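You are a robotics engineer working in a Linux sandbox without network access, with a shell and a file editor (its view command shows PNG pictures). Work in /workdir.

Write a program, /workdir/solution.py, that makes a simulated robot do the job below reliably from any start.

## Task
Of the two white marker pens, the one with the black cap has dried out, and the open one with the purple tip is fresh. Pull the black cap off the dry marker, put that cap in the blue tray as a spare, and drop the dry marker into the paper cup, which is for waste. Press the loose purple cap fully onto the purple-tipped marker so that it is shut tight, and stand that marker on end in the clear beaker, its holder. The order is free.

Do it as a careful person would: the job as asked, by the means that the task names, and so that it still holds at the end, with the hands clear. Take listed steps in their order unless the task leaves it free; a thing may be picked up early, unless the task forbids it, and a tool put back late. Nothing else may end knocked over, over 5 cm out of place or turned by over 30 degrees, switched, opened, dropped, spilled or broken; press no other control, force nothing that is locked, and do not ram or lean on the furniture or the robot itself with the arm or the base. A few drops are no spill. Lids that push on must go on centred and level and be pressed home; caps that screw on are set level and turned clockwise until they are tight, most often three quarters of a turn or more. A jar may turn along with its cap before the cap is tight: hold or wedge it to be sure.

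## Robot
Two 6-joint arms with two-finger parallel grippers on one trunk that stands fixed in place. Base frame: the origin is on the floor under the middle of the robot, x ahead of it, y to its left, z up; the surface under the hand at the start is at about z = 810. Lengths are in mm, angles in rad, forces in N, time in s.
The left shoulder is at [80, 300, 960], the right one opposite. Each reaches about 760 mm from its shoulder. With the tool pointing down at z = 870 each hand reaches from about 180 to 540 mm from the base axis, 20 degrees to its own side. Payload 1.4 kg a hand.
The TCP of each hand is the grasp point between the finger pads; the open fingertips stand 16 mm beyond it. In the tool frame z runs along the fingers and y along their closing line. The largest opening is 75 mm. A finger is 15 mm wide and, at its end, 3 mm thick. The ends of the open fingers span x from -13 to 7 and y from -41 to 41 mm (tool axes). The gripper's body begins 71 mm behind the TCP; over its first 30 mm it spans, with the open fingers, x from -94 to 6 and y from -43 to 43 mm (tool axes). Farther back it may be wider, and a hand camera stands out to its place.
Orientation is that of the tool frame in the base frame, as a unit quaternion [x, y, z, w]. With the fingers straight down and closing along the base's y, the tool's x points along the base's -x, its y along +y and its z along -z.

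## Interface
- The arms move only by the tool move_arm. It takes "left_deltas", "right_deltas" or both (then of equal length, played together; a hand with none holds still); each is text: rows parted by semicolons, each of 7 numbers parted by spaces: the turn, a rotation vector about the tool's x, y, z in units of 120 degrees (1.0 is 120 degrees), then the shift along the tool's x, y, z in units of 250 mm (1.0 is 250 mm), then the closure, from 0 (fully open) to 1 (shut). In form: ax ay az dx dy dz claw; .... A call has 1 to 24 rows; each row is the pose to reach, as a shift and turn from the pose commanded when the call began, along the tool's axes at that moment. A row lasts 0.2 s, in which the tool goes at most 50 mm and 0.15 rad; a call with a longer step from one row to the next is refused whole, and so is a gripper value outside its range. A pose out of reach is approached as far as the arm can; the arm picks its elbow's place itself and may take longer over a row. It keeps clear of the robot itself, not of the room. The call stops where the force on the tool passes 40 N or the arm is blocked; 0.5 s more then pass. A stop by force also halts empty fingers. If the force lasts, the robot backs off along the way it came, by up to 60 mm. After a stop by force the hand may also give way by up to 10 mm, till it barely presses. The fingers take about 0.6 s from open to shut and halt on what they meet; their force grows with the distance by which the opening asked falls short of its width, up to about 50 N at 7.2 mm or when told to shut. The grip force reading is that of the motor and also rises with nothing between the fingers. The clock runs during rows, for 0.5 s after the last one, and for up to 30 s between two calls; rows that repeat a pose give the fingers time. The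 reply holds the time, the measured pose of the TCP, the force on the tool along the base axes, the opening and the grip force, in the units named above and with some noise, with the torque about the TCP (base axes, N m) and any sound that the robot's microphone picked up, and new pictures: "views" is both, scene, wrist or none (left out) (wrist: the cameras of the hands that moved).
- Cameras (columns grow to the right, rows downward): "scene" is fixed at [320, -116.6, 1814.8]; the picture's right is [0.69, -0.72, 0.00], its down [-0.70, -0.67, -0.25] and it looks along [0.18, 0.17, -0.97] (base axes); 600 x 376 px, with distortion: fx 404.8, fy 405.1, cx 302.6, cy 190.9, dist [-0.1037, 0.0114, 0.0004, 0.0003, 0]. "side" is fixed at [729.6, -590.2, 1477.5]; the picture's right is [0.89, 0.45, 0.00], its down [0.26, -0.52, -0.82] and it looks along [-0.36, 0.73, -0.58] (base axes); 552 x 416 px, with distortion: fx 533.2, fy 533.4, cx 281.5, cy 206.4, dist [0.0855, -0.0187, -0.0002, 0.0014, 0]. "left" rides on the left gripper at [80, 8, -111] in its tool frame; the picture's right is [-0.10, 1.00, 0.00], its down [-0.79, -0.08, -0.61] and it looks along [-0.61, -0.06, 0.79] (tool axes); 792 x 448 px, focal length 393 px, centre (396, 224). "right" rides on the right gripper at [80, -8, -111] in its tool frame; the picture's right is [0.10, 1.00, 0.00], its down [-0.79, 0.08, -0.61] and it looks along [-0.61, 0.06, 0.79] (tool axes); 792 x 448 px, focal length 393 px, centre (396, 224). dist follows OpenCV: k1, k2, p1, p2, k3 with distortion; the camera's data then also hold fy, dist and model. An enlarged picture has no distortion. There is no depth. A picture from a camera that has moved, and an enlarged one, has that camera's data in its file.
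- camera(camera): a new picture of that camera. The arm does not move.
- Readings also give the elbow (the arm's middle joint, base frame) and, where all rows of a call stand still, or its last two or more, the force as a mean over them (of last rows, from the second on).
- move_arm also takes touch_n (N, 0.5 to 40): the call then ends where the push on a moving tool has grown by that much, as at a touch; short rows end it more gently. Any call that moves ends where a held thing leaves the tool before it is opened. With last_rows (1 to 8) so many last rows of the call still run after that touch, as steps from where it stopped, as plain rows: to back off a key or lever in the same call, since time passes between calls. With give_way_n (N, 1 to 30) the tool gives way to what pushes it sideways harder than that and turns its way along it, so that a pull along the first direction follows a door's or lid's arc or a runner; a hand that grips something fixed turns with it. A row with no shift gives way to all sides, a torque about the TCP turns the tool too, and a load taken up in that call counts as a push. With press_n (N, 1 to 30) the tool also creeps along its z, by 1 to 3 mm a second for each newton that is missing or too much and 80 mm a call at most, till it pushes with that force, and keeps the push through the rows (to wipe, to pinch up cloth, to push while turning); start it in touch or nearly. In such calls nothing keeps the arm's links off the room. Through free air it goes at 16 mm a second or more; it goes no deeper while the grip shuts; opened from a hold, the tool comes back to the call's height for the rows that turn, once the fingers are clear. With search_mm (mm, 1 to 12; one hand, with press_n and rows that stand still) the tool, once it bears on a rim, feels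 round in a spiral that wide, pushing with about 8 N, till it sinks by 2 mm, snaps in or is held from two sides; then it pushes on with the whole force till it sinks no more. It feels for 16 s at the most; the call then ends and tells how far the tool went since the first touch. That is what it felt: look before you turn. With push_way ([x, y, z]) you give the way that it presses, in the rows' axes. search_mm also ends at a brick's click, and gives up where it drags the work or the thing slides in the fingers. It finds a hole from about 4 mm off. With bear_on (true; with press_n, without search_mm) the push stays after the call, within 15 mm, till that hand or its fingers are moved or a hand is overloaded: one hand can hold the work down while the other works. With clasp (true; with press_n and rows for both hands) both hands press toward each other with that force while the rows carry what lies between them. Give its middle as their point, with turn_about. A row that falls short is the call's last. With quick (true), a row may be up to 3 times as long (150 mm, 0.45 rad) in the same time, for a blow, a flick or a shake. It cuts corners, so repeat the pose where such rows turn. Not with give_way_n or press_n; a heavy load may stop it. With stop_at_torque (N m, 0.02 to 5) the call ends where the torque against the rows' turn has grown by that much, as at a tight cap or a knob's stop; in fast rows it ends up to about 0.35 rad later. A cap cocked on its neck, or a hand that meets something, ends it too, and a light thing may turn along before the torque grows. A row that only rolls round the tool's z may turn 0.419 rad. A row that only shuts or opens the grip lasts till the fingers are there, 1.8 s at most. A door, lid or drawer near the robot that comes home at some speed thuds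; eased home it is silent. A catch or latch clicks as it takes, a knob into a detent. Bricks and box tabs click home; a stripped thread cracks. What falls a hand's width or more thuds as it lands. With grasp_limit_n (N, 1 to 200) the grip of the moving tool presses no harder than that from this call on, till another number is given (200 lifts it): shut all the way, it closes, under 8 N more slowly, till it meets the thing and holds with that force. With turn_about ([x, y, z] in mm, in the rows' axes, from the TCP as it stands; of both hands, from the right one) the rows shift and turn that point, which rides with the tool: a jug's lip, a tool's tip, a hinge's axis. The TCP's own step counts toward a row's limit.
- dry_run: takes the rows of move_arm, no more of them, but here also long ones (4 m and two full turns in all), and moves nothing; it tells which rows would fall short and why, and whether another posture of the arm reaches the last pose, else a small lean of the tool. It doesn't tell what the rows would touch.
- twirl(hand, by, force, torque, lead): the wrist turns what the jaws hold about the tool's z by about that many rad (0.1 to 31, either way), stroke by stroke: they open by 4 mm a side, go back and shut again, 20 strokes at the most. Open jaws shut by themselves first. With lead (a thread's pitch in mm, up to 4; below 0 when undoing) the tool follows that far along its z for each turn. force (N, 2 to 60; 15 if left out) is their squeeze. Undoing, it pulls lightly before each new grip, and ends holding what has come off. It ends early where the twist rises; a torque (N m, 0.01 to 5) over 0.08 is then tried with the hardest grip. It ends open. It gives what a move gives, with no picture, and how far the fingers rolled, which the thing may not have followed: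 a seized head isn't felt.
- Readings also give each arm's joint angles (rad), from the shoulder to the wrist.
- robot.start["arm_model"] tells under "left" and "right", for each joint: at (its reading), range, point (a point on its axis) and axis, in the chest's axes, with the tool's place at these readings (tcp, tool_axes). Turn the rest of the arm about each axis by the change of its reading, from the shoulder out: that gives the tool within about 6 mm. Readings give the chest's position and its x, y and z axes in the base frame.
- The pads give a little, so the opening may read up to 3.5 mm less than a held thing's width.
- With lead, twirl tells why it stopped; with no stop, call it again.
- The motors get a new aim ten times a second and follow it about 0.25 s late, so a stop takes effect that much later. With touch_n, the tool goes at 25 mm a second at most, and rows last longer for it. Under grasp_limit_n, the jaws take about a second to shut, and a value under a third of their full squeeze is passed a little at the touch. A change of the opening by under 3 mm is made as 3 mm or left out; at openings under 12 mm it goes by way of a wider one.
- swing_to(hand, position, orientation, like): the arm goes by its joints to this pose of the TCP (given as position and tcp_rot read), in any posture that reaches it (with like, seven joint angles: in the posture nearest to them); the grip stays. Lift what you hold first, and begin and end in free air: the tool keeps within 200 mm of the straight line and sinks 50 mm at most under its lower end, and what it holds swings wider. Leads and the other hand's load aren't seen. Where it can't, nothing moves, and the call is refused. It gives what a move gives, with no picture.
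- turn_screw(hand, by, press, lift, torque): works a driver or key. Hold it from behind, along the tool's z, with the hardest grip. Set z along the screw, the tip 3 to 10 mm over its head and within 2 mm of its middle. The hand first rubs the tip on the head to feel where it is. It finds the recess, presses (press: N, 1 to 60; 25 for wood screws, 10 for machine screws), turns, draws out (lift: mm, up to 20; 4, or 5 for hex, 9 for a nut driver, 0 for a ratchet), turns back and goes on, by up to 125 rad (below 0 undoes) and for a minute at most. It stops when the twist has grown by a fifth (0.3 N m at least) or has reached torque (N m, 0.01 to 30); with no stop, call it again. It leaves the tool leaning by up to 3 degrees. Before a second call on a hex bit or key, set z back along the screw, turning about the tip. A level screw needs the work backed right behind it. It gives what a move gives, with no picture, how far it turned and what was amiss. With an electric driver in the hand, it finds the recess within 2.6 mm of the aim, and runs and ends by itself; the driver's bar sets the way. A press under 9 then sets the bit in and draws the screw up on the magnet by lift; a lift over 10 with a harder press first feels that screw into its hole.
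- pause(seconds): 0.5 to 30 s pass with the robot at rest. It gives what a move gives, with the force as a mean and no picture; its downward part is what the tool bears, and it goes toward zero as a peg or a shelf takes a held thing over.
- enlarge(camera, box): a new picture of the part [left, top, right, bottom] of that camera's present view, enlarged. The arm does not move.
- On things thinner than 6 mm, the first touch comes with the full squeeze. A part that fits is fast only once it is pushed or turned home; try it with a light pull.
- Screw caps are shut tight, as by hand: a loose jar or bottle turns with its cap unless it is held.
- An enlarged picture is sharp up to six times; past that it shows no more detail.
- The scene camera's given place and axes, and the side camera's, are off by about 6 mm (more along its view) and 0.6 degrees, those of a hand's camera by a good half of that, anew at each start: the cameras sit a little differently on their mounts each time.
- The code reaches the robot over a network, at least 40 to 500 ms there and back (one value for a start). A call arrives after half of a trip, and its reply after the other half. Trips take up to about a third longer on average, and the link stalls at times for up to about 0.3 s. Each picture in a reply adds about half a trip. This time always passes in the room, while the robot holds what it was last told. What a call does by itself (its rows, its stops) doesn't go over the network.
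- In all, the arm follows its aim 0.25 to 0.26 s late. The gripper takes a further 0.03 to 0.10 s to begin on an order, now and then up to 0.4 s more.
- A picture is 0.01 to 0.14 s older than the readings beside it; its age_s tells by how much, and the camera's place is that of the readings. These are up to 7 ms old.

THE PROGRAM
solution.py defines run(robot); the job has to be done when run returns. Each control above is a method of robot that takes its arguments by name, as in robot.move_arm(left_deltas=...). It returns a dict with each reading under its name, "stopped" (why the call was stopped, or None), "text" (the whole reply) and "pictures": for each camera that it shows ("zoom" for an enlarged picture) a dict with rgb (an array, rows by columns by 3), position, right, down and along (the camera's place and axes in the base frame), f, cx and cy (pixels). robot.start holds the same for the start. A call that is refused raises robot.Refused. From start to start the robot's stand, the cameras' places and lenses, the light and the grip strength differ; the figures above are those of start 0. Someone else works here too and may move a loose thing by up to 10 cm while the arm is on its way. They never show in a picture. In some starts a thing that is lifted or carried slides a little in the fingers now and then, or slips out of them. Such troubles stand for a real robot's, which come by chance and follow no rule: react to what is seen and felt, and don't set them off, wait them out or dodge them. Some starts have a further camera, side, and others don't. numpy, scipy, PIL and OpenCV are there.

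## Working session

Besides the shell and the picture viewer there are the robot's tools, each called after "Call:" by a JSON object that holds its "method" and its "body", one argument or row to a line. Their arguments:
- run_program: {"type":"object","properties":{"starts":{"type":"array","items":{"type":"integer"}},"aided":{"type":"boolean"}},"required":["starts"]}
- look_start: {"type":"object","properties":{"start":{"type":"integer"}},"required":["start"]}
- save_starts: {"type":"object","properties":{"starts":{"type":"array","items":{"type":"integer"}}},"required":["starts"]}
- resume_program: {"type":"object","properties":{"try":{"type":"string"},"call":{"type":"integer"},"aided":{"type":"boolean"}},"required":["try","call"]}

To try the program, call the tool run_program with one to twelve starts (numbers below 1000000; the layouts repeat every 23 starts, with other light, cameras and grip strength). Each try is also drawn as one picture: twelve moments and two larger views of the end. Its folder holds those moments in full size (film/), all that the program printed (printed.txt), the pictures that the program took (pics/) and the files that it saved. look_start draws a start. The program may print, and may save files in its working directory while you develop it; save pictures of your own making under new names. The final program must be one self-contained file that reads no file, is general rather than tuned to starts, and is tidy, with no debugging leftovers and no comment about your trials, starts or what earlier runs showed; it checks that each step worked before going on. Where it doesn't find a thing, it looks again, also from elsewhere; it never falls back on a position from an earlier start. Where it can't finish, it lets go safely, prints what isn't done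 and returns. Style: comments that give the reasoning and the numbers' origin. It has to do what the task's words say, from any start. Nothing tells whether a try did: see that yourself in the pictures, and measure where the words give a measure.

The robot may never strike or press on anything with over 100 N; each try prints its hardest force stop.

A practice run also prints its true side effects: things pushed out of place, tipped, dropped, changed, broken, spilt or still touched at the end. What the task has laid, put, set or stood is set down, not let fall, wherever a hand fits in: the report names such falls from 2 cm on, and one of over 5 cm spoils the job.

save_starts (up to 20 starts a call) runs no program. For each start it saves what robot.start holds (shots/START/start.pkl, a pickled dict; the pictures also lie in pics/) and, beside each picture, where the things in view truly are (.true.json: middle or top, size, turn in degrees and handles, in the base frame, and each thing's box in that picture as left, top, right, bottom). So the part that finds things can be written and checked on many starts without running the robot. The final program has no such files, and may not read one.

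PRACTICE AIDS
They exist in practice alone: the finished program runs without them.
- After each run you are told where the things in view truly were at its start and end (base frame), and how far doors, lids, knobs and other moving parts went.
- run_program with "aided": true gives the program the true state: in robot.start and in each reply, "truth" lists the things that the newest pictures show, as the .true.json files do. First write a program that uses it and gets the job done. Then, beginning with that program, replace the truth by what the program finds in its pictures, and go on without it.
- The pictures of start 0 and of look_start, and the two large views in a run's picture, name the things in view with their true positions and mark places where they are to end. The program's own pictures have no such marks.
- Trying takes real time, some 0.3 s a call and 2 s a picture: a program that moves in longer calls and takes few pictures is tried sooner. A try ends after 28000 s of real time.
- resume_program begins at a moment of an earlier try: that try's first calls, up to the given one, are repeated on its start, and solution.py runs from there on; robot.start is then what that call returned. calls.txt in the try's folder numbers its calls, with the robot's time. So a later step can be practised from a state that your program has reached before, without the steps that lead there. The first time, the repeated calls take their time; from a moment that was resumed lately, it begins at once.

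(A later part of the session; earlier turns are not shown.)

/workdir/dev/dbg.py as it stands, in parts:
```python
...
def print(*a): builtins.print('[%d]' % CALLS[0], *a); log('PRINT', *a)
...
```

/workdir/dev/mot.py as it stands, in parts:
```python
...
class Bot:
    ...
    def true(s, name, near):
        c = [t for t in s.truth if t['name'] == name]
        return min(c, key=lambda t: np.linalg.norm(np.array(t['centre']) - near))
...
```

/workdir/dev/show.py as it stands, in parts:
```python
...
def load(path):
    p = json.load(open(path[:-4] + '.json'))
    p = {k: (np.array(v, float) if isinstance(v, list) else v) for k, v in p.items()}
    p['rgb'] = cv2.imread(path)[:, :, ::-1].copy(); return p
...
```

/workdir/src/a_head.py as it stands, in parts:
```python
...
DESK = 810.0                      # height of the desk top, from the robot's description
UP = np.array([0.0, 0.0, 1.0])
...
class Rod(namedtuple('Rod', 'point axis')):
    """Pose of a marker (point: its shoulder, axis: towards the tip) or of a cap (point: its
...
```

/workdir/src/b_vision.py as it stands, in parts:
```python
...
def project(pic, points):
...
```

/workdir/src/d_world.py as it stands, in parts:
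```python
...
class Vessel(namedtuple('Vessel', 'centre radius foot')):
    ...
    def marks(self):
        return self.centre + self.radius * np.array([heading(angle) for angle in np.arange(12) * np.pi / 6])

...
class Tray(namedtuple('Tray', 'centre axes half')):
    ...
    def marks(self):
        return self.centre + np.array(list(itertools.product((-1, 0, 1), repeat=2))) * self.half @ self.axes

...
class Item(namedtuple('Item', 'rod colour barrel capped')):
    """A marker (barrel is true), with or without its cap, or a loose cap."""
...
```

```bash
cd /workdir && cat src/i_lookout.py; sed -n 1,260p src/j_job.py
```

```text
# ---------------------------------------------------------------- keeping the world up to date

class Lookout:
    """Finds the things on the desk: a rough search in a whole picture, then a fit in an enlarged one."""

    CLEAR = 0.58                                  # quality from which a fit is believed; wrong ones stay under 0.45

    def __init__(self, body):
        self.body, self.world = body, body.world
        self.blemishes = None                     # dark spots that were there from the start

    def hidden(self, points, balls=None):
        """Which points the arms hide from above."""
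        return hidden_by(points, self.body.overhead['position'], balls or self.body.blockers(), 12)

    def survey(self, names, camera='scene', skip=lambda thing: False):
        """Look for the named things. What the arms hide keeps its place; what is not found is forgotten."""
        pic = self.body.picture(camera)
        markers = functools.cache(lambda: marker_candidates(pic))
        for name in names:
            old = self.world.things.get(name)
            colour, _, kind = name.rpartition(' ')
            if old is not None and (camera != 'scene' or self.hidden(old.marks()).mean() > (0.35 if kind in VESSELS else 0.1)):
                continue
            if kind == 'tray':
                found = [find_tray(pic)] if camera == 'scene' else []
            elif kind == 'marker':
                found = self.markers(camera, colour, markers, old)
            elif kind == 'cap':
                found = self.caps(camera, colour, pic, old)
            else:
                found = self.vessels(camera, name, pic, old)
            self.world.things.pop(name, None)
            for thing in found:
                if thing is not None and not skip(thing):
                    self.world.things[name] = thing
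                    break
        if self.blemishes is None:
            self.blemishes = [project(pic, spot) for spot in spot_candidates(pic, 'black')]

    def vessel_at(self, camera, name, guess):
        height, radius, foot = VESSELS[name]
        if not in_picture(self.body.camera_data(camera), guess):
            return None
        centre, clarity, warmth = fit_rim(self.body.enlarged(camera, guess, 170), guess, radius)
        # The paper cup is cream inside, while the desk shows through the beaker.
        if clarity > 0.3 and (warmth > 0.06) == (name == 'cup'):
            return Vessel(centre, radius, foot)
        return None

    def vessels(self, camera, name, pic, old):
        if old is not None:
            yield self.vessel_at(camera, name, old.centre)
        for guess in vessel_candidates(pic, VESSELS[name][1], VESSELS[name][0]):
            yield self.vessel_at(camera, name, guess)

    def tray_unmoved(self):
        """Whether a line just inside the tray's rim is still blue wherever the arms leave it in sight."""
        tray, pic = self.world.things['tray'], self.body.picture('scene')
        steps = np.linspace(-1, 1, 9)
        line = np.array([(a, b) for a in steps for b in steps if max(abs(a), abs(b)) == 1])
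        points = tray.centre + line * (tray.half - 15) @ tray.axes
        points = points[~self.hidden(points) & in_picture(pic, points)]
        return len(points) == 0 or is_blue(sample(pic['rgb'].astype(np.float32), project(pic, points))).mean() > 0.85

    def best_fit(self, camera, items, reach):
        """Of several things that may lie at one place, the one that fits best, if it fits well."""
        if not in_picture(self.body.camera_data(camera), items[0].centre):
            return None
        view = self.body.close_up(camera, items[0].centre, np.ptp(items[0].span) + 2 * reach + 30)
        fits = [(fit_rod(view, item.shape, item.rod, Doubt(reach, UP, 0.3, 0.005, 0.0 if item.standing else 0.14),
                         self.body.blockers()), item) for item in items]
        fit, item = max(fits, key=lambda pair: pair[0].quality)
        if fit.quality < self.CLEAR:
            return None
        return item.placed(right_way_round(view, fit.rod) if item.name == 'purple cap' and not item.standing else fit.rod)

    def markers(self, camera, colour, candidates, old):
        for rod in [old.rod] if old is not None else []:
            yield self.best_fit(camera, [Item(rod, colour, True, capped) for capped in (True, False)], 12)
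        for rod in candidates()[colour]:
            yield self.best_fit(camera, [Item(rod, colour, True, capped) for capped in (True, False)], 12)

    def caps(self, camera, colour, pic, old):
        if old is not None:
            yield self.best_fit(camera, [old], 8)
        marker = self.world.things.get(colour + ' marker')
        for spot in spot_candidates(pic, colour)[:40]:
            u = project(pic, spot)
            if camera == 'scene' and colour == 'black' and any(np.linalg.norm(u - other) < 4 for other in self.blemishes or []):
                continue
            if self.hidden(spot[None])[0] and camera == 'scene' or marker is not None and marker.distance(spot[None])[0] < 2:
                continue
            middle = np.r_[spot[:2], DESK + RADIUS]
            rods = [Rod(np.r_[spot[:2], DESK], UP)] + [Rod(middle - CAP / 2 * heading(a), heading(a)) for a in np.arange(12) * np.pi / 12]
            yield self.best_fit(camera, [Item(rod, colour, False, True) for rod in rods], 10)

    def sight(self, arm, item):
        """The thing as the hand's camera shows it from close by."""
        view = self.body.close_up(arm.name, item.centre, np.ptp(item.span) + 70)
        fit = fit_rod(view, item.shape, item.rod, Doubt(24, UP, 6, 0.06, 0.11), arm.balls(arm.pose))
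        if fit.quality < 0.45:
            raise Setback(f'the {item.name} is no longer where it was')
        if item.name == 'purple cap' and not item.standing and right_way_round(view, fit.rod).axis @ item.rod.axis < 0:
            raise Setback('the purple cap lies the other way round')
        return item.placed(fit.rod)

    def carries(self, arm, shape):
        """Whether the overhead camera or the hand's own shows a part of this shape on what the hand holds."""
        rod = arm.carried().rod
        centre = rod.at((shape[0].start + shape[-1].stop) / 2)
        return any(fit_rod(self.body.close_up(camera, centre, 150), shape, rod, Doubt(20, None, 3, 0.03, 0.16),
                           self.body.blockers()).quality > self.CLEAR
                   for camera in ('scene', arm.name) if in_picture(self.body.camera_data(camera), centre))


# ---------------------------------------------------------------- the steps

HOMES = {'purple marker': 'beaker', 'black cap': 'tray', 'black marker': 'cup'}


class Hands:
    """The steps that the job is made of. Each checks its result and raises a Setback if that is wanting."""

    def __init__(self, robot):
        self.world = World()
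        self.body = Body(robot, self.world)
        self.lookout = Lookout(self.body)
        self.middle = None                        # a place on the desk that both arms reach
        self.sightings = []                       # where each successful pick has put the overhead camera

    # ---- getting out of the way

    def rise(self, arm):
        """Go straight up, over the tallest thing if the wrist allows it."""
        for height in np.arange(975, arm.command[2, 3] + 10, -20):
            T = shifted(arm.command, (height - arm.command[2, 3]) * UP)
            if arm.chain.margin(T) > 0.03 and separation(self.body.solid(arm, T), self.body.solid(self.body.other(arm))) > 20:
                return self.body.glide({arm: T})
        return None

    def park(self, arm):
        """Swing an arm out to its side, where it hides nothing on the desk from above."""
        out = heading(arm.side * deg(60))
        goal = pose(leaning(-out, deg(10)), np.r_[(arm.chain.foot + 240 * out)[:2], 975])
        if apart(arm.pose, goal)[0] > 40:
            self.body.travel(arm, goal, tolerance=40)

    def stand_by(self, arm, needed):
        """Leave the needed space to the other arm. What is held stays low over the desk, in case it slips out."""
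        if not arm.held:
            return self.park(arm)
        if separation(self.body.solid(arm), needed) > 70:
            return None
        options = []
        for y, z, turn, lean in itertools.product((150, 200, 250, 300, 350), (890, 925, 960), (-1, -0.5, 0, 0.5, 1), (10, 30, 50)):
            place = np.array([self.middle[0] - 25, arm.side * y, z])
            T = pose(leaning(rot(turn * UP) @ (arm.chain.foot - place), deg(lean)), place)
            if arm.chain.margin(T) > 0.15:
                balls = self.body.solid(arm, T)
                room = min(self.world.clearance(balls), separation(balls, needed) - 30, 40)
                options.append((room - z / 6 - 8 * apart(arm.pose, T)[1], T))
        return self.body.travel(arm, max(options, key=lambda option: option[0])[1], tolerance=8)

    def back_off(self, arm, distance, directions):
        """Go straight by the one of the directions that leaves most room."""
        def merit(direction):
            T = shifted(arm.command, distance * direction)
            return min(arm.chain.margin(T), 0.06) * 1000 + min(self.world.clearance(arm.balls(T)), 25)

        self.body.shift(arm, distance * max(map(unit, directions), key=merit), step=15)

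    def let_go(self, arm, directions):
        self.body.grip(arm, 32)
        arm.held = None
        self.back_off(arm, 55, directions)

    # ---- single things

    def pick(self, item, grasp):
        body, arm = self.body, grasp.arm
        above = shifted(grasp.pose(item), HOVER * UP)
        self.stand_by(body.other(arm), joined(arm.balls(above), arm.balls(grasp.pose(item))))
        arm.opening = grasp.opening
        body.travel(arm, above)
        self.lookout.survey(VESSELS)
        if not all(name in self.world.things for name in VESSELS) or grasp.room(self.world, item) < 3:
            raise Setback(f'something has been moved near the {item.name}')
        try:
            for height in (25, 0):
                seen = self.lookout.sight(arm, item)
                # The overhead camera is off by up to 20 mm, and by the same for all things.
                body.recalibrate(seen.rod.at(grasp.spot) - item.rod.at(grasp.spot))
                item = self.world.things[item.name]
                if not item.standing:
                    axis = flat(seen.rod.axis)
                    item = item.placed(Rod(item.rod.at(grasp.spot) - grasp.spot * axis, axis))
                goal = grasp.pose(item)
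                body.reach({arm: shifted(goal, (height or 8 * (not item.standing)) * UP)}, tolerance=2)
            if not item.standing:
                body.lower(arm, 15)
                if arm.pose[2, 3] > goal[2, 3] + 9:
                    raise Setback(f'the fingers landed on the {item.name}')
            body.grip(arm, 0)
            if not 13 < arm.gap < 21:
                body.grip(arm, grasp.opening)
                raise Setback(f'the fingers missed the {item.name}')
            arm.held = grasp.held(item)
            self.sightings.append(body.overhead['position'])
        finally:
            self.world.things.pop(item.name)
            # Each sighting also holds the unread error of its arm and posture; the mean is nearer the truth.
            body.recalibrate(np.mean(self.sightings or [body.cameras['scene']['position']], 0) - body.overhead['position'])
            body.shift(arm, (above[2, 3] + 10 - arm.command[2, 3]) * UP, step=15)
        body.check_grips()

    def lay_down(self, arm, goal, height):
        """Lower the hand from over goal until the thing or a finger touches, and let go."""
        self.body.reach({arm: shifted(goal, 12 * UP)}, tolerance=4)
        self.body.lower(arm, 22)
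        self.body.check_grips()
        self.body.grip(arm, 32)
        arm.held = None
        self.body.shift(arm, height * UP, step=15)

    def put_aside(self, arm):
        """Lay what a hand holds on a free part of the desk that both arms reach."""
        places = [self.middle + [x, y, 0] for y in (0, 40, -40, 80, -80, 130, -130) for x in (0, 40)]
        goal = plan_laying(self.body, arm, arm.held, places, DESK)
        if goal is None:
            other = self.body.other(arm)
            if not (arm.held.barrel and arm.held.by_cap) or other.held:
                raise Setback(f'no place to lay the {arm.held.name}')
            self.take_barrel(arm, 1)              # held end on, it can't be laid flat
            return self.hand_over(arm, other)
        self.stand_by(self.body.other(arm), arm.balls(goal))
        self.body.travel(arm, shifted(goal, HOVER * UP))
        item = arm.carried(goal)
        self.lay_down(arm, goal, HOVER + 10)
        axis = UP if item.standing else flat(item.rod.axis)
        self.world.things[item.name] = item.placed(Rod(np.r_[item.rod.point[:2], DESK + RADIUS * (not item.standing)], axis))
        return self.park(arm)

    def plan_delivery(self, arm, held):
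        """The poses by which a hand brings a thing into its home, from over it to down in it, or None."""
        home = HOMES[held.name]
        if home != 'tray':
            return plan_insertion(self.body, arm, held, home)
        tray = self.world.things[home]
        towards = flat(arm.chain.foot - tray.centre)
        goal = plan_laying(self.body, arm, held, [tray.centre + d * towards for d in (0, 20, 40)], DESK + FLOORS[home], home)
        return None if goal is None else [shifted(goal, 95 * UP), goal]

    def locate_held(self, arm):
        """See in the hand's camera whether a marker has slid or turned between the pads."""
        item = arm.carried()
        near = item.rod.at((arm.pose[:3, 3] - item.rod.point) @ item.rod.axis) + 25 * far_end(arm.held).moved(arm.pose).axis
        fit = fit_rod(self.body.close_up(arm.name, near, 170), item.shape, item.rod, Doubt(18, None, 6, 0.15, 0.0), arm.balls(arm.pose))
        # One camera tells depth only roughly, so small differences are put down to that.
        seen = item.placed(fit.rod.moved(inverse(arm.pose)))
        if fit.quality > 0.6 and np.linalg.norm(far_end(seen).point - far_end(arm.held).point) > 12:
            arm.held = seen

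    def confirm(self, arm, name):
        """Make sure that a vessel still stands where it did, drawing the hand aside if that hides it."""
        vessel = self.world.things[name]
        if self.lookout.hidden(vessel.marks()).mean() > 0.25:
            for T in (shifted(arm.pose, d * heading(a)) for d in (50, 90, 130, 170) for a in np.arange(8) * np.pi / 4):
                if (arm.chain.margin(T) > 0.1 and self.lookout.hidden(vessel.marks(), arm.balls(T)).mean() < 0.2
                        and self.world.clearance(self.body.solid(arm, T)) > 20):
                    self.body.travel(arm, T, tolerance=20)
                    break
        seen = self.lookout.vessel_at('scene', name, vessel.centre)
        if seen is None:
            del self.world.things[name]
            raise Setback(f'the {name} is no longer where it was')
        self.world.things[name] = seen

    def deliver(self, arm, path):
        """Bring what a hand holds into its home, and let go of it there."""
        body, home = self.body, HOMES[arm.held.name]
        self.stand_by(body.other(arm), joined(arm.balls(path[0]), arm.balls(path[-1])))
        body.travel(arm, path[0])
        if home == 'tray':
            if not self.lookout.tray_unmoved():
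                del self.world.things[home]
                raise Setback('the tray is no longer where it was')
            return self.lay_down(arm, path[-1], 100)
        self.locate_held(arm)
        self.confirm(arm, home)
        path = plan_insertion(body, arm, arm.held, home, path[0])
        if path is None:
            raise Setback(f'no way into the {home}')
        body.travel(arm, path[0])
        for first in range(1, len(path), 4):
            part = path[first:first + 4]
            body.play({arm: [body.corrected(arm, between(A, B, t)) for A, B in zip(path[first - 1:], part) for t in (0.5, 1)]})
            body.settle({arm: part[-1]}, 4)
        body.lower(arm, 35 if home == 'beaker' else 6)
        body.check_grips()
        back = -arm.pose[:3, 2]
        return self.let_go(arm, [UP + back, UP, back])

    # ---- marker and cap together

    def hand_over(self, giver, keeper):
        """Leave a capped marker that both hands hold to one of them."""
        keeper.held = keeper.held._replace(barrel=True, capped=True)
        self.let_go(giver, [-giver.pose[:3, 2]])

    def untangle(self, coupling):
        """After a setback between the two hands: part them, and find out what each has got."""
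        pen, cap = coupling.pen, coupling.cap
        if pen.held and cap.held:
            if not coupling.part():
                self.hand_over(pen, cap)
            return
        for arm in (pen, cap):
            if not arm.held:
                self.let_go(arm, [-arm.pose[:3, 2]])
        for arm, shape in ((pen, lambda colour: cap_shape(colour)), (cap, lambda colour: marker_shape(colour, True)[:1])):
            if arm.held and self.lookout.carries(arm, shape(arm.held.colour)):
                arm.held = arm.held._replace(barrel=True, capped=True)

    def bring_together(self, pen_arm, cap_arm):
        """Hold an open marker and its cap on one line, some way apart."""
        poses = plan_meeting(self.body, pen_arm, pen_arm.held, cap_arm, cap_arm.held, self.middle, 1)
        if poses is None:
            self.put_aside(pen_arm)
            raise Setback('the hands have no place to meet')
        start = shifted(poses[pen_arm], -55 * cap_arm.carried(poses[cap_arm]).rod.axis)
        self.stand_by(cap_arm, self.body.solid(pen_arm, start))
        self.body.travel(pen_arm, start)
        self.body.travel(cap_arm, poses[cap_arm])
        return Coupling(self.body, pen_arm, cap_arm)

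    def take_barrel(self, cap_arm, sense):
        """With the free hand, take the barrel of a marker that hangs by its cap."""
        body, pen_arm = self.body, self.body.other(cap_arm)
        whole = cap_arm.held
        cap = whole._replace(barrel=False)
        for slant in np.radians([60, 45, 75, 30]):
            axis = np.array([math.sin(slant), 0, math.cos(slant)])
            pen = whole._replace(rod=Rod([-3, 0, 2] + (BARREL - 18) * axis, axis), capped=False)
            if slant == deg(30) or self.plan_delivery(pen_arm, pen):
                poses = plan_meeting(body, pen_arm, pen, cap_arm, cap, self.middle, sense)
                if poses:
                    break
        else:
            raise Setback('the hands have no place to meet')
        self.park(pen_arm)
        body.travel(cap_arm, poses[cap_arm])
        line, closing = cap_arm.carried().rod, poses[pen_arm][:3, 1]
        pen_arm.opening = 50
        body.travel(pen_arm, hand_for(pen.rod, line.shifted(-50 * line.axis), closing))
        barrel = [Part('white', -BARREL, -10, RADIUS, (-1,), ())]
        try:
            for distance in (25, 0):
                view = body.close_up(pen_arm.name, line.at(-55), 150)
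                fit = fit_rod(view, barrel, line, Doubt(20, None, 6, 0.03, 0.11), body.blockers())
                if fit.quality < 0.45:
                    raise Setback(f'the barrel of the {whole.name} is not where it should be')
                line = fit.rod
                body.reach({pen_arm: hand_for(pen.rod, line.shifted(-distance * line.axis), closing)}, tolerance=2)
            body.check_grips()
            body.grip(pen_arm, 0)
            if not 13 < pen_arm.gap < 21:
                raise Setback(f'the fingers missed the barrel of the {whole.name}')
        except Setback:
            self.let_go(pen_arm, [-line.axis])
            raise
        pen_arm.held, cap_arm.held = pen, cap
        return Coupling(body, pen_arm, cap_arm)
```

```bash
cd /workdir && sed -n 261,520p src/j_job.py; cat dev/dbg.py; cat dev/exp13.py
```

```text
    def shut(self, coupling, joined_already):
        """Put the cap on, press it home, and leave the marker to a hand that can take it to the beaker."""
        try:
            if joined_already:
                coupling.pen.believe(coupling.line)
            else:
                coupling.measure()
                if not any(coupling.enter(turn) for turn in np.arange(4) * 2.4):
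                    raise Setback('the neck did not go into the cap')
            force = coupling.press()
            snapped = 'snap' in self.body.heard
            if not (snapped or force >= 25) or not coupling.holds():
                raise Setback('the purple cap did not go home')
            coupling.press(min(force, 25))        # in case the trial pull has eased it
        except Setback:
            self.untangle(coupling)
            raise
        whole = coupling.pen.held._replace(capped=True)
        if self.plan_delivery(coupling.cap, whole.placed(coupling.cap.held.rod)):
            self.hand_over(coupling.pen, coupling.cap)
        else:
            self.hand_over(coupling.cap, coupling.pen)

    def uncap(self, coupling):
        pen = coupling.pen.held
        coupling.pen.believe(coupling.line)       # the two arms' readings disagree by some mm
        try:
            if not coupling.pull():
                raise Setback('the black cap did not come off')
        except Setback:
            self.untangle(coupling)
            raise
        coupling.pen.held = pen


# ---------------------------------------------------------------- what to do next

class Job(Hands):
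    """Looks, takes the step that is due, and looks again, so that a setback only costs a round."""

    ROUNDS = 30                                   # seven are needed when all goes well
    BY_CAP, BY_BARREL = [24], [-68, -55, -42]     # places along a marker's axis

    def __init__(self, robot):
        super().__init__(robot)
        self.done = set()                         # names of the things that are in their homes
        self.tight = False                        # whether the purple cap has been pressed home and tried

    def holder(self, name):
        return next((arm for arm in self.body.arms if arm.held and arm.held.name == name), None)

    def known(self, name):
        return self.holder(name).held if self.holder(name) else self.world.things.get(name)

    def wanted(self):
        """The things that should be found on the desk."""
        names = ['cup', 'beaker', 'tray', 'black marker', 'purple marker']
        for colour in ('black', 'purple'):
            marker = self.known(colour + ' marker')
            if marker and not marker.capped or colour == 'black' and 'black marker' in self.done:
                names.append(colour + ' cap')
        return [name for name in names if name not in self.done and not self.holder(name)]

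    def missing(self):
        return [name for name in self.wanted() if name not in self.world.things]

    def survey(self, camera='scene'):
        # Whether a loose cap is to be looked for depends on how its marker is found.
        for caps in (False, True):
            names = [name for name in self.wanted() if name.endswith('cap') == caps]
            if names:
                self.lookout.survey(names, camera)

    def look(self):
        """Bring the world up to date; for what is not found, look again with the arms away, then from elsewhere."""
        self.survey()
        for arms in ([arm for arm in self.body.arms if not arm.held], self.body.arms):
            if self.missing():
                for arm in arms:
                    if arm.pose[0, 3] > 250:
                        self.rise(arm)
                    self.park(arm)
                self.survey()
        if self.missing() and 'side' in self.body.cameras:
            self.survey('side')
        for arm, turn in itertools.product(self.body.arms, (0, -35, 25)):
            if self.missing() and not arm.held:
                out = heading(arm.side * deg(turn))
                self.body.travel(arm, pose(leaning(-out, deg(25)), np.r_[(arm.chain.foot + 330 * out)[:2], 1020]), 20)
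                self.survey(arm.name)
                self.park(arm)
        items = [thing.centre[0] for thing in self.world.things.values() if isinstance(thing, Item)]
        if items:
            self.world.extend()
            if self.middle is None:
                self.middle = np.array([np.mean(items) - 10, 10, DESK])

    def by_distance(self, name):
        return sorted(self.body.arms, key=lambda arm: np.linalg.norm(arm.chain.foot - self.world.things[name].centre))

    def relocate(self, item):
        """Move a thing that cannot be taken in a useful way to where it can."""
        spots = self.BY_BARREL + [-80, -28, -12] + self.BY_CAP * item.capped if item.barrel else [CAP / 2]
        grasps = plan_grasps(self.body, item, self.body.arms, spots, least=3)
        if not grasps:
            raise Setback(f'no way to take the {item.name}')
        self.pick(item, grasps[0])
        self.put_aside(grasps[0].arm)

    def take_home(self, name):
        """A thing that is ready: into its home with it."""
        arm = self.holder(name)
        if arm:
            path = self.plan_delivery(arm, arm.held)
            if path is None:
                return self.put_aside(arm)        # for the other arm, or for a better grasp
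            self.deliver(arm, path)
            return self.done.add(name)
        item = self.world.things[name]
        spots = [-76, -20 + 48 * item.capped] if item.barrel else [CAP / 2]
        tried = set()
        for arm in self.by_distance(HOMES[name]):
            for grasp in plan_grasps(self.body, item, [arm], spots):
                if grasp[:4] not in tried and self.plan_delivery(arm, grasp.held(item)):
                    return self.pick(item, grasp)
                tried.add(grasp[:4])
        return self.relocate(item)

    def by_its_cap(self, name):
        """The hand that holds a capped marker by its cap; if there is none yet, takes a step towards that."""
        arm = self.holder(name)
        if arm and arm.held.by_cap:
            return arm
        if arm:
            return self.put_aside(arm)
        item = self.world.things[name]
        for arm in self.by_distance('tray' if item.colour == 'black' else 'beaker'):
            for grasp in plan_grasps(self.body, item, [arm], self.BY_CAP):
                return self.pick(item, grasp)
        return self.relocate(item)

    def cap_fresh_marker(self):
        """Get the cap into one hand and the marker into the other, then join them."""
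        things, stuck = self.world.things, []
        if self.holder('purple cap') and self.holder('purple marker'):
            self.shut(self.bring_together(self.holder('purple marker'), self.holder('purple cap')), False)
            self.tight = True
            return None
        for cap_arm in self.by_distance('beaker'):
            roles = (('purple cap', cap_arm, [29]), ('purple marker', self.body.other(cap_arm), self.BY_BARREL))
            if all(self.holder(name) in (None, arm) for name, arm, _ in roles):
                plans = {name: plan_grasps(self.body, things[name], [arm], spots, fit_to_join, ignore=['purple cap'])
                         for name, arm, spots in roles if not self.holder(name)}
                if all(plans.values()):
                    name = next(iter(plans))
                    return self.pick(things[name], plans[name][0])
                stuck += [name for name in plans if not plans[name]]
        for arm in self.body.arms:
            if arm.held:
                return self.put_aside(arm)
        return self.relocate(things[stuck[self.body.random.integers(len(stuck))]])

    def ready(self, item):
        """Whether nothing is left to do with a thing but to take it home."""
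        if item.colour == 'black':
            return not (item.barrel and item.capped)
        return item.barrel and item.capped and self.tight

    def step(self):
        fresh, dry = self.known('purple marker'), self.known('black marker')
        self.tight = self.tight and not (fresh and not fresh.capped)
        held = [arm.held for arm in self.body.arms if arm.held]
        lying = [thing for thing in self.world.things.values() if isinstance(thing, Item)]
        for item in held or lying:
            if self.ready(item) and HOMES[item.name] in self.world.things:
                return self.take_home(item.name)
        colours = {item.colour for item in held} or {'purple', 'black'}
        if fresh and 'purple' in colours and 'beaker' in self.world.things:
            if fresh.capped:
                arm = self.by_its_cap('purple marker')
                if arm:
                    self.shut(self.take_barrel(arm, 1), True)
                    self.tight = True
                return None
            if self.known('purple cap'):
                return self.cap_fresh_marker()
        if dry and dry.capped and 'black' in colours and {'cup', 'tray'} <= set(self.world.things):
            arm = self.by_its_cap('black marker')
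            return arm and self.uncap(self.take_barrel(arm, -1))
        if held:
            return self.put_aside(self.holder(held[0].name))
        raise Setback('not found: ' + ', '.join(self.missing()))

    def review(self):
        """With the arms away, look for anything that lies on the desk after all; it is then no longer done."""
        for arm in self.body.arms:
            self.park(arm)
        self.lookout.survey(['cup', 'beaker', 'tray'])
        eye = self.body.overhead['position']

        def at_home(item):
            home = self.world.things.get(HOMES[item.name])
            if home is None:
                return True
            at_rim = item.centre + (eye - item.centre) * (home.centre[2] - item.centre[2]) / (eye[2] - item.centre[2])
            return home.contains(item.centre) or home.contains(at_rim)

        self.lookout.survey(sorted(self.done), skip=at_home)
        self.done -= set(self.world.things)

    def recover(self):
        """After a setback: forget what has slipped out, and get clear of whatever a hand may touch."""
        for arm in self.body.arms:
            if arm.held and arm.gap < 11:
                arm.held = None
            if apart(arm.pose, arm.command)[0] > 15:
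                self.body.resync(arm)
            if self.world.clearance(self.body.solid(arm)) < 10:
                self.rise(arm)

    def attempt(self, action, *arguments):
        try:
            action(*arguments)
        except Setback as setback:
            print('Setback:', setback)
            return False
        return True

    def advance(self):
        self.look()
        self.step()
        if self.done == set(HOMES):
            self.review()

    def work(self):
        for arm in self.body.arms:
            self.attempt(self.rise, arm)
            self.attempt(self.park, arm)
        for _ in range(self.ROUNDS):
            if self.done != set(HOMES) and not self.attempt(self.advance):
                self.attempt(self.recover)
        for arm in self.body.arms:
            if arm.held and not self.attempt(self.put_aside, arm):
                self.attempt(self.body.lower, arm, 200)
                self.attempt(self.let_go, arm, [UP])
            self.attempt(self.park, arm)
        for name, home in HOMES.items():
            print(f'The {name} is in the {home}.' if name in self.done else f'NOT DONE: the {name} is not in the {home}.')


def run(robot):
    Job(robot).work()
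import pickle
np.set_printoptions(precision=2, suppress=True, linewidth=170)
SHOTS = []
_fit, _keep, _LAST = fit_rod, Outline.keep, {}
def _keep2(self, mask): _keep(self, mask); _LAST['o'] = self
Outline.keep = _keep2
def fit_rod(view, shape, guess, doubt, blockers=None):
    _LAST['o'] = None
    fit = _fit(view, shape, guess, doubt, blockers); size = 320
    if getattr(fit_rod, 'loud', 0): log('      fit', fit.quality, fit.rod)
    if not hasattr(view, 'drawn'):
        view.drawn = cv2.resize(np.clip(view.rgb, 0, 255).astype(np.uint8), (size, size), interpolation=cv2.INTER_AREA); view.n = len(SHOTS); view.k = 0; SHOTS.append(1)
    im = view.drawn; k = size / view.rgb.shape[0]; c = [(0, 255, 0), (255, 0, 0), (0, 160, 255), (255, 200, 0)][view.k % 4]
    if _LAST['o'] is not None:
        for u in view.pixels(_LAST['o'].points(fit.rod)):
            cv2.circle(im, tuple((((u + .5) * k - .5) * 16).astype(int).tolist()), 8, c, -1, cv2.LINE_AA, 4)
    cv2.putText(im, '%.2f' % fit.quality, (2 + 45 * view.k, size - 6), 0, .5, c, 1); view.k += 1
    cv2.imwrite('fit%03d.png' % view.n, im[:, :, ::-1])
    return fit
def prepare(robot):
    pics = robot.start.setdefault('pictures', {})
    for c in ('scene', 'left', 'right'):
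        if c not in pics: pics[c] = robot.camera(camera=c)['pictures'][c]

import time, builtins
TRACE = open('trace.txt', 'w'); CALLS = [0]; T0 = time.time(); TRUTH = {}
def log(*a): builtins.print('[%d %.0fs]' % (CALLS[0], time.time() - T0), *a, file=TRACE, flush=True)
def print(*a): builtins.print('[%d]' % CALLS[0], *a); log('PRINT', *a)
_call = Body.call
def _call2(self, control, **kw):
    CALLS[0] += 1
    r = _call(self, control, **kw)
    for a in self.arms:
        if a.name + '_contact_force' in r: a.load = np.array(r[a.name + '_contact_force'])
    odd = [l for l in r['text'].split('\n') if not l.startswith(('left', 'right', 'clock', 'chest', 'stops so far')) and l.strip() and 'picture' not in l]
    if control == 'move_arm' and (odd or r['stopped']): log('  TEXT', r['stopped'], odd)
    if r.get('truth'): TRUTH['t'] = r['truth']
    return r
Body.call = _call2
def brief(x):
    if isinstance(x, Arm): return x.name
    if isinstance(x, Item): return '%s%s %s %s' % (x.name, '+' if x.capped and x.barrel else '', x.rod.point.round(1), x.rod.axis.round(2))
    if isinstance(x, Grasp): return 'grasp(%s turn %.0f lean %.0f s %.0f o %d)' % (x.arm.name, np.degrees(x.turn), np.degrees(x.lean), x.spot, x.opening)
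    if isinstance(x, Vessel): return str(x.centre.round(1))
    if isinstance(x, Tray): return '%s %s' % (x.centre.round(), x.half.round())
    if isinstance(x, np.ndarray): return ('T%s z%s x%s' % (x[:3, 3].round(1), x[:3, 2].round(2), x[:3, 0].round(2))) if x.shape == (4, 4) else str(x.round(2)) if x.size < 7 else '..'
    if isinstance(x, float): return '%.2f' % x
    if isinstance(x, (str, int, bool, type(None))): return str(x)
    if isinstance(x, dict): return ' '.join('%s:%s' % (brief(k), brief(v)) for k, v in x.items())
    if isinstance(x, list) and x: return '[%d: %s .. %s]' % (len(x), brief(x[0]), brief(x[-1]))
    return ''
DEPTH = [0]
def traced(owner, name, after=None):
    f = owner[name] if isinstance(owner, dict) else getattr(owner, name)
    def g(*a, **k):
        pad = '  ' * DEPTH[0]; head = name + ' ' + ' '.join(filter(None, map(brief, a)))
        if isinstance(a[0], Job): log(pad + head); head = '/' + name
        DEPTH[0] += 1
        try: r = f(*a, **k)
        except Setback as e: log(pad + head, '!!', e); raise
        finally: DEPTH[0] -= 1
        if head[0] != '/' or after: log(pad + head, '->', brief(r), after(*a) if after else '')
        return r
    if isinstance(owner, dict): owner[name] = g
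    else: setattr(owner, name, g)
for n in ('pick', 'deliver', 'put_aside', 'shut', 'uncap', 'take_barrel', 'stand_by', 'confirm', 'hand_over', 'untangle', 'bring_together', 'relocate', 'recover'): traced(Job, n)
traced(Job, 'locate_held', lambda j, a: brief(a.held) + ' fit#%d' % (len(SHOTS) - 1))
traced(Job, 'review', lambda j: brief(j.world.things) + ' fit#%d' % len(SHOTS))
Job.ROUNDS = 14
traced(Job, 'look', lambda j: brief(j.world.things) + ' fit#%d' % len(SHOTS))
for n in ('plan_grasps', 'plan_insertion', 'plan_laying', 'plan_meeting'): traced(globals(), n)
traced(Body, 'travel', lambda b, a, T, *_: 'off %.1f' % apart(a.pose, T)[0]); traced(Body, 'recalibrate')
traced(Body, 'lower', lambda b, a, d: '%s lag %s F %s' % (a.pose[:3, 3], (a.pose - a.command)[:3, 3], a.load[:3]))
traced(Body, 'grip', lambda b, a, o: '%s %s' % (a.gap, a.pose[:3, 3]))
traced(Lookout, 'sight', lambda *a: 'fit#%d' % (len(SHOTS) - 1))
traced(Coupling, 'measure', lambda c: 'gap %.1f aside %s angle %.1f fit#%d' % (*c.misfit(), np.degrees(angle_between(c.pen.carried().rod.axis, c.cap.carried().rod.axis)), len(SHOTS) - 1))
traced(Coupling, 'drive', lambda c, *a: 'aside %s ang %.1f F %s %s' % (c.misfit()[1].round(1), np.degrees(angle_between(c.pen.carried().rod.axis, c.cap.carried().rod.axis)), c.pen.load[:3], c.cap.load[:3]))
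for n in ('enter', 'holds', 'pull'): traced(Coupling, n)
_rim = fit_rim
def fit_rim(pic, guess, radius):
    r = _rim(pic, guess, radius); log('      rim', radius, r[0], 'clarity %.2f warmth %.2f' % r[1:]); return r
def run(robot):
    """Wrist pictures with the truth from many postures."""
    prepare(robot); j = Job(robot); b = j.body
    for arm in b.arms: j.rise(arm); j.park(arm)
    data = []; rng = np.random.default_rng(1)
    j.world.things = {'box': Tray(np.array([600, 0, 945.]), np.eye(3)[:2], np.array([220., 700.]))}
    for arm in b.arms:
        n = 0
        while n < 16:
            p = rng.uniform([330, -120, 985], [520, 250, 1060]) * [1, arm.side, 1]
            R = leaning(rot(rng.uniform(-1.2, 1.2) * UP) @ (arm.chain.foot - p), rng.uniform(0.2, 1.4)) @ rot([0, 0, rng.uniform(-1.6, 1.6)])
            T = pose(R, p)
            if arm.chain.margin(T) < 0.15 or j.world.clearance(arm.balls(T)) < 20: continue
            try: b.travel(arm, T, 10)
            except Setback: continue
            r = b.call('camera', camera=arm.name); n += 1
            pic = {k: v for k, v in r['pictures'][arm.name].items() if k != 'rgb'}
            data.append((arm.name, arm.pose, arm.readings, pic, r['truth']))
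        j.park(arm)
    pickle.dump((robot.start['arm_model'], robot.start['chest position'], data), open('cal.pkl', 'wb'))
```

```bash
cd /workdir && cat dev/base.py | head -60; python - <<'E'
import pickle, numpy as np
m, chest, data = pickle.load(open('runs/020_start8/cal.pkl','rb'))
print(len(data))
n, T, q, pic, truth = data[3]
print(n, T, q, pic)
import json
print(json.dumps(truth)[:3000])
print(json.dumps(m['left']))
E
```

```text
import numpy as np, cv2, pickle, time
from scipy.spatial.transform import Rotation as Rot
from scipy.optimize import least_squares
np.set_printoptions(precision=2, suppress=True, linewidth=170)
UP = np.array([0., 0., 1.])
def unit(v):
    v = np.asarray(v, float); return v / np.linalg.norm(v)
def rotm(v):
    return cv2.Rodrigues(np.asarray(v, float))[0]
def rotv(R):
    return Rot.from_matrix(R).as_rotvec()
def pose(R, p):
    T = np.eye(4); T[:3, :3] = R; T[:3, 3] = p; return T
def inv(T):
    return pose(T[:3, :3].T, -T[:3, :3].T @ T[:3, 3])
def frame(z, x):
    z = unit(z); x = unit(np.asarray(x, float) - np.dot(x, z) * z)
    return np.column_stack([x, np.cross(z, x), z])
def table_grip(xdir, lean):
    """tool x horizontal along xdir (camera side), leaning so that the fingers point away from the camera side"""
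    h = unit([xdir[0], xdir[1], 0]); c, s = np.cos(lean), np.sin(lean)
    return frame(-UP * c - h * s, h * c - UP * s)
class Kin:
    def __init__(s, m, chest):
        s.idx = [i for i in range(7) if np.linalg.norm(m['axis'][i]) > .5]
        s.q0 = np.array(m['at'])[s.idx]; rng = np.array(m['range'])[s.idx]
        s.lo, s.hi = rng[:, 0], rng[:, 1]
        s.pt = np.array(m['point'])[s.idx] + chest; s.ax = np.array([unit(a) for a in np.array(m['axis'])[s.idx]])
        A = np.array(m['tool_axes'])
        s.T0 = pose(frame(A[2], A[0]), np.array(m['tcp']) + chest)
    def chain(s, q):
        R, t = np.eye(3), np.zeros(3); P, A = [], []
        for i in range(6):
            P.append(R @ s.pt[i] + t); A.append(R @ s.ax[i])
            Q = rotm(s.ax[i] * (q[i] - s.q0[i]))
            t = t + R @ (s.pt[i] - Q @ s.pt[i]); R = R @ Q
        return pose(R, t) @ s.T0, np.array(P), np.array(A)
    def fk(s, q): return s.chain(q)[0]
    def jac(s, q):
        T, P, A = s.chain(q)
        return T, np.vstack([np.cross(A, T[:3, 3] - P).T, A.T])
    def ik(s, T, q=None, n=40):
        q = s.q0.copy() if q is None else np.array(q, float)
        W = np.array([1, 1, 1, 200, 200, 200.])
        for _ in range(n):
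            F, J = s.jac(q)
            e = np.r_[T[:3, 3] - F[:3, 3], cv2.Rodrigues(T[:3, :3] @ F[:3, :3].T)[0].ravel()] * W
            if np.linalg.norm(e) < .2: return q
            J = J * W[:, None]
            d = np.linalg.solve(J.T @ J + 60 * np.eye(6), J.T @ e)
            q = np.clip(q + d / max(1, np.abs(d).max() / .5), s.lo, s.hi)
        return None
    def margin(s, q):
        return -1 if q is None else min((q - s.lo).min(), (s.hi - q).min())
32
left [[-5.86340457e-03  6.06107821e-01  7.95360880e-01  4.26400000e+02]
 [ 9.79633595e-01  1.63122255e-01 -1.17086079e-01 -7.70000000e+01]
 [-2.00707849e-01  7.78475715e-01 -5.94720036e-01  1.03390000e+03]
 [ 0.00000000e+00  0.00000000e+00  0.00000000e+00  1.00000000e+00]] [1.04, 0.579, 0.0, 1.162, 0.698, 2.248, -0.679] {'position': array([ 343.2,   16.4, 1089.5]), 'right': array([0.6031, 0.0657, 0.7949]), 'down': array([-0.5308, -0.7109,  0.4615]), 'along': array([ 0.5954, -0.7003, -0.3938]), 'f': 392.7, 'cx': 396.0, 'cy': 224.0, 'age_s': 0.107}
[{"name": "marker", "centre": [420.0, 161.0, 819.0], "size": [18.0, 18.0, 118.0], "yaw": 0.0, "tilt": 90, "foot_top_z": [808.0, 829.0]}, {"name": "paper cup", "centre": [570.0, 110.0, 866.0], "size": [90.0, 88.0, 112.0], "yaw": 0.0, "tilt": 0, "foot_top_z": [810.0, 922.0]}, {"name": "marker", "centre": [450.0, -89.0, 819.0], "size": [18.0, 18.0, 118.0], "yaw": 0.0, "tilt": 90, "foot_top_z": [808.0, 830.0]}, {"name": "beaker", "centre": [510.0, -170.0, 875.0], "size": [104.0, 101.0, 130.0], "yaw": 0.0, "tilt": 0, "foot_top_z": [810.0, 940.0]}, {"name": "marker cap", "centre": [410.0, 70.0, 831.0], "size": [18.0, 18.0, 43.0], "yaw": 0.0, "tilt": 0, "foot_top_z": [810.0, 853.0]}, {"name": "marker cap", "centre": [420.0, 108.0, 819.0], "size": [18.0, 18.0, 43.0], "yaw": 0.0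, "tilt": 90, "foot_top_z": [808.0, 829.0]}, {"name": "first power console direct current switch", "centre": [705.0, -180.0, 910.0], "handles": [[701.0, -180.0, 900.0]], "moves": "turns", "axis": [0.0, -1.0, 0.0], "pivot": [707.0, -180.0, 910.0], "now": -7.0, "shut_open": [-7.0, 7.0]}, {"name": "first power console direct voltage knob", "centre": [701.0, -280.0, 930.0], "handles": [[697.0, -280.0, 930.0]], "moves": "turns", "axis": [1.0, 0.0, 0.0], "pivot": [711.0, -280.0, 930.0], "now": 0.0, "shut_open": [0.0, 240.0]}, {"name": "first desk right drawer", "centre": [492.0, -230.0, 691.0], "handles": [[308.0, -230.0, 698.0]], "moves": "slides", "axis": [-1.0, 0.0, 0.0], "now": 0.0, "shut_open": [0.0, 320.0]}, {"name": "experiment module", "centre": [540.0, -390.0, 860.0], "size": [210.0, 290.0, 100.0], "yaw": 0.0, "tilt": 0, "foot_top_z": [810.0, 909.0], "handles": [[540.0, -522.0, 906.0], [540.0, -258.0, 906.0]]}, {"name": "first milliammeter input switch", "centre": [744.0, -108.0, 1245.0], "handles": [[740.0, -108.0, 1235.0]], "moves": "turns", "axis": [0.0, -1.0, 0.0], "pivot": [746.0, -108.0, 1245.0], "now": -7.0, "shut_open": [-7.0, 7.0]}, {"name": "first resistance box tens knob", "centre": [740.0, 121.0, 1265.0], "handles": [[736.0, 121.0, 1265.0]], "moves": "turns", "axis": [1.0, 0.0, 0.0], "pivot": [750.0, 121.0, 1265.0], "now": 0.0, "shut_open": [0.0, 270.0]}, {"name": "first voltmeter input switch", "centre": [744.0, -309.0, 1245.0], "handles": [[740.0, -309.0, 1235.0]], "moves": "turns", "axis": [0.0, -1.0, 0.0], "pivot": [746.0, -309.0, 1245.0], "now": -7.0, "shut_open": [-7.0, 7.0]}]
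{"at": [-0.00471, 0.13858, 0.0, 2.06717, 0.9341, 1.56364, -0.00454], "range": [[-2.58309, 3.01942], [-1.53589, 2.05949], [0.0, 0.0], [0.03491, 3.05433], [-1.53589, 1.53589], [0.03491, 3.10669], [-2.05949, 2.05949]], "point": [[60.0, 300.0, -40.9], [80.0, 300.1, 0.0], [80.0, 300.1, 0.0], [116.5, 300.2, 261.5], [349.3, 301.3, 164.4], [388.9, 301.6, 90.5], [349.5, 301.1, 55.1]], "axis": [[0.0, 0.0, -1.0], [-0.0047, 1.0, 0.0], [0.0, 0.0, 0.0], [-0.0047, 1.0, 0.0], [-0.0047, 1.0, 0.0], [1.0, 0.0047, 0.0017], [-0.0017, 0.0072, 1.0]], "slides": [false, false, false, false, false, false, false], "tcp": [305.7, 300.2, -75.9], "tool_axes": [[-1.0, -0.0002, -0.0017], [-0.0002, 1.0, -0.0072], [0.0017, -0.0072, -1.0]]}
```

```bash
cd /workdir && python - <<'E'
import pickle, numpy as np
m, chest, data = pickle.load(open('runs/020_start8/cal.pkl','rb'))
keys=set()
for n,T,q,pic,truth in data:
    for t in truth: keys|=set(t)
print(keys)
E
ls runs/020_start8 runs/020_start8/pics | head -60; head -c 1500 shots/8/pics/000_left.true.json
```

```text
{'moves', 'now', 'foot_top_z', 'tilt', 'yaw', 'handles', 'size', 'axis', 'centre', 'name', 'pivot', 'shut_open'}
runs/020_start8:
cal.pkl
calls.txt
film
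film.png
pics
printed.txt
solution.py
trace.txt

runs/020_start8/pics:
000_left.json
000_left.png
000_right.json
000_right.png
000_scene.json
000_scene.png
000_side.json
000_side.png
010_left.json
010_left.png
015_left.json
015_left.png
019_left.json
019_left.png
022_left.json
022_left.png
024_left.json
024_left.png
027_left.json
027_left.png
029_left.json
029_left.png
032_left.json
032_left.png
036_left.json
036_left.png
040_left.json
040_left.png
043_left.json
043_left.png
045_left.json
045_left.png
048_left.json
048_left.png
051_left.json
051_left.png
053_left.json
053_left.png
058_left.json
058_left.png
065_right.json
065_right.png
068_right.json
068_right.png
072_right.json
072_right.png
074_right.json
074_right.png
077_right.json
{"time_s": 0.0, "things": [{"name": "marker", "centre": [420.0, 161.0, 819.0], "size": [18.0, 18.0, 118.0], "yaw": 0.0, "tilt": 90, "foot_top_z": [808.0, 829.0], "box": [150, 287, 196, 316]}, {"name": "paper cup", "centre": [570.0, 110.0, 866.0], "size": [90.0, 88.0, 112.0], "yaw": 0.0, "tilt": 0, "foot_top_z": [810.0, 922.0], "box": [148, 423, 186, 448]}, {"name": "marker", "centre": [450.0, -89.0, 819.0], "size": [18.0, 18.0, 118.0], "yaw": 0.0, "tilt": 90, "foot_top_z": [808.0, 830.0]}, {"name": "beaker", "centre": [510.0, -170.0, 875.0], "size": [104.0, 101.0, 130.0], "yaw": 0.0, "tilt": 0, "foot_top_z": [810.0, 940.0]}, {"name": "experiment module", "centre": [540.0, -390.0, 860.0], "size": [210.0, 290.0, 100.0], "yaw": 0.0, "tilt": 0, "foot_top_z": [810.0, 909.0], "handles": [[540.0, -522.0, 906.0], [540.0, -258.0, 906.0]]}, {"name": "first desk right drawer", "centre": [492.0, -230.0, 691.0], "handles": [[308.0, -230.0, 698.0]], "moves": "slides", "axis": [-1.0, 0.0, 0.0], "now": 0.0, "shut_open": [0.0, 320.0], "box": [0, 104, 19, 128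]}, {"name": "marker cap", "centre": [420.0, 108.0, 819.0], "size": [18.0, 18.0, 43.0], "yaw": 0.0, "tilt": 90, "foot_top_z": [808.0, 829.0], "box": [86, 289, 157, 319]}, {"name": "parts tray", "centre": [500.0, 430.0, 845.0], "size": [260.0, 180.0, 70.0], "yaw": 90.0, "tilt": 0, "foot_top_z": [810.0, 880.0], "box": [407, 247, 792, 448]}, {"name": "marker cap", "centre": [410.0, 70.0, 831.0], "size": [18.0, 18.0, 43.0], "yaw": 0.0, "tilt":
```

```bash
cd /workdir && cat src/[a-j]_*.py > /tmp/sol.py && cat > dev/t_cal.py <<'E'
import sys, pickle, glob, json
sys.path.insert(0, '/tmp')
from sol import *
np.set_printoptions(precision=2, suppress=True, linewidth=170)
def items_of(truth):
    ms = sorted([t for t in truth if t['name'] == 'marker'], key=lambda t: -t['centre'][1])
    out = []
    for t in truth:
        c = np.array(t['centre'])
        if t['name'] == 'marker':
            out.append((t, c))
    return out
for s in (8, 5, 4):
    m, chest, data = pickle.load(open(f'runs/020_start{s}/cal.pkl', 'rb'))
    files = sorted(f for f in glob.glob(f'runs/020_start{s}/pics/*.png') if '000_' not in f)
    T = json.load(open(f'shots/{s}/pics/000_scene.true.json'))['things']
    mk = sorted([np.array(t['centre']) for t in T if t['name'] == 'marker'], key=lambda c: -c[1])
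    cp = [np.array(t['centre']) for t in T if t['name'] == 'marker cap' and t['tilt'] == 0][0]
    Y = np.array([0, 1., 0])
    print(s, mk, cp, len(files), len(data))
    # marker middle is 59 from butt; shoulder is 90.5 from butt
    dry = Item(Rod(mk[0] - 31.5 * Y, -Y), 'black', True, True)
    out = []
    ims = []
    for f, (name, P, q, pic, truth) in zip(files, data):
        pic = dict(pic, rgb=cv2.imread(f)[:, :, ::-1].copy())
        im = pic['rgb'].copy()
        obs = []
        for sign in (1,):
            fresh = Item(Rod(mk[1] + 31.5 * Y * sign, Y * sign), 'purple', True, False)
        cap = Item(Rod(np.r_[cp[:2], DESK], UP), 'purple', False, True)
        for it in (dry, fresh, cap):
            for u in project(pic, it.marks()): cv2.circle(im, tuple(int(v) for v in np.clip(u, -9999, 9999)), 2, (255, 0, 0), -1)
        ims.append(cv2.resize(im, (396, 224)))
    cv2.imwrite(f'v/cal{s}.png', np.vstack([np.hstack(ims[k:k + 4]) for k in range(0, 32, 4)])[:, :, ::-1])
E
python dev/t_cal.py
```

```text
8 [array([420., 161., 819.]), array([450., -89., 819.])] [410.  70. 831.] 32 32
5 [array([420., 161., 819.]), array([450., -89., 819.])] [410.  70. 831.] 32 32
4 [array([420., 111., 819.]), array([ 450., -139.,  819.])] [410.  20. 831.] 32 32
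```

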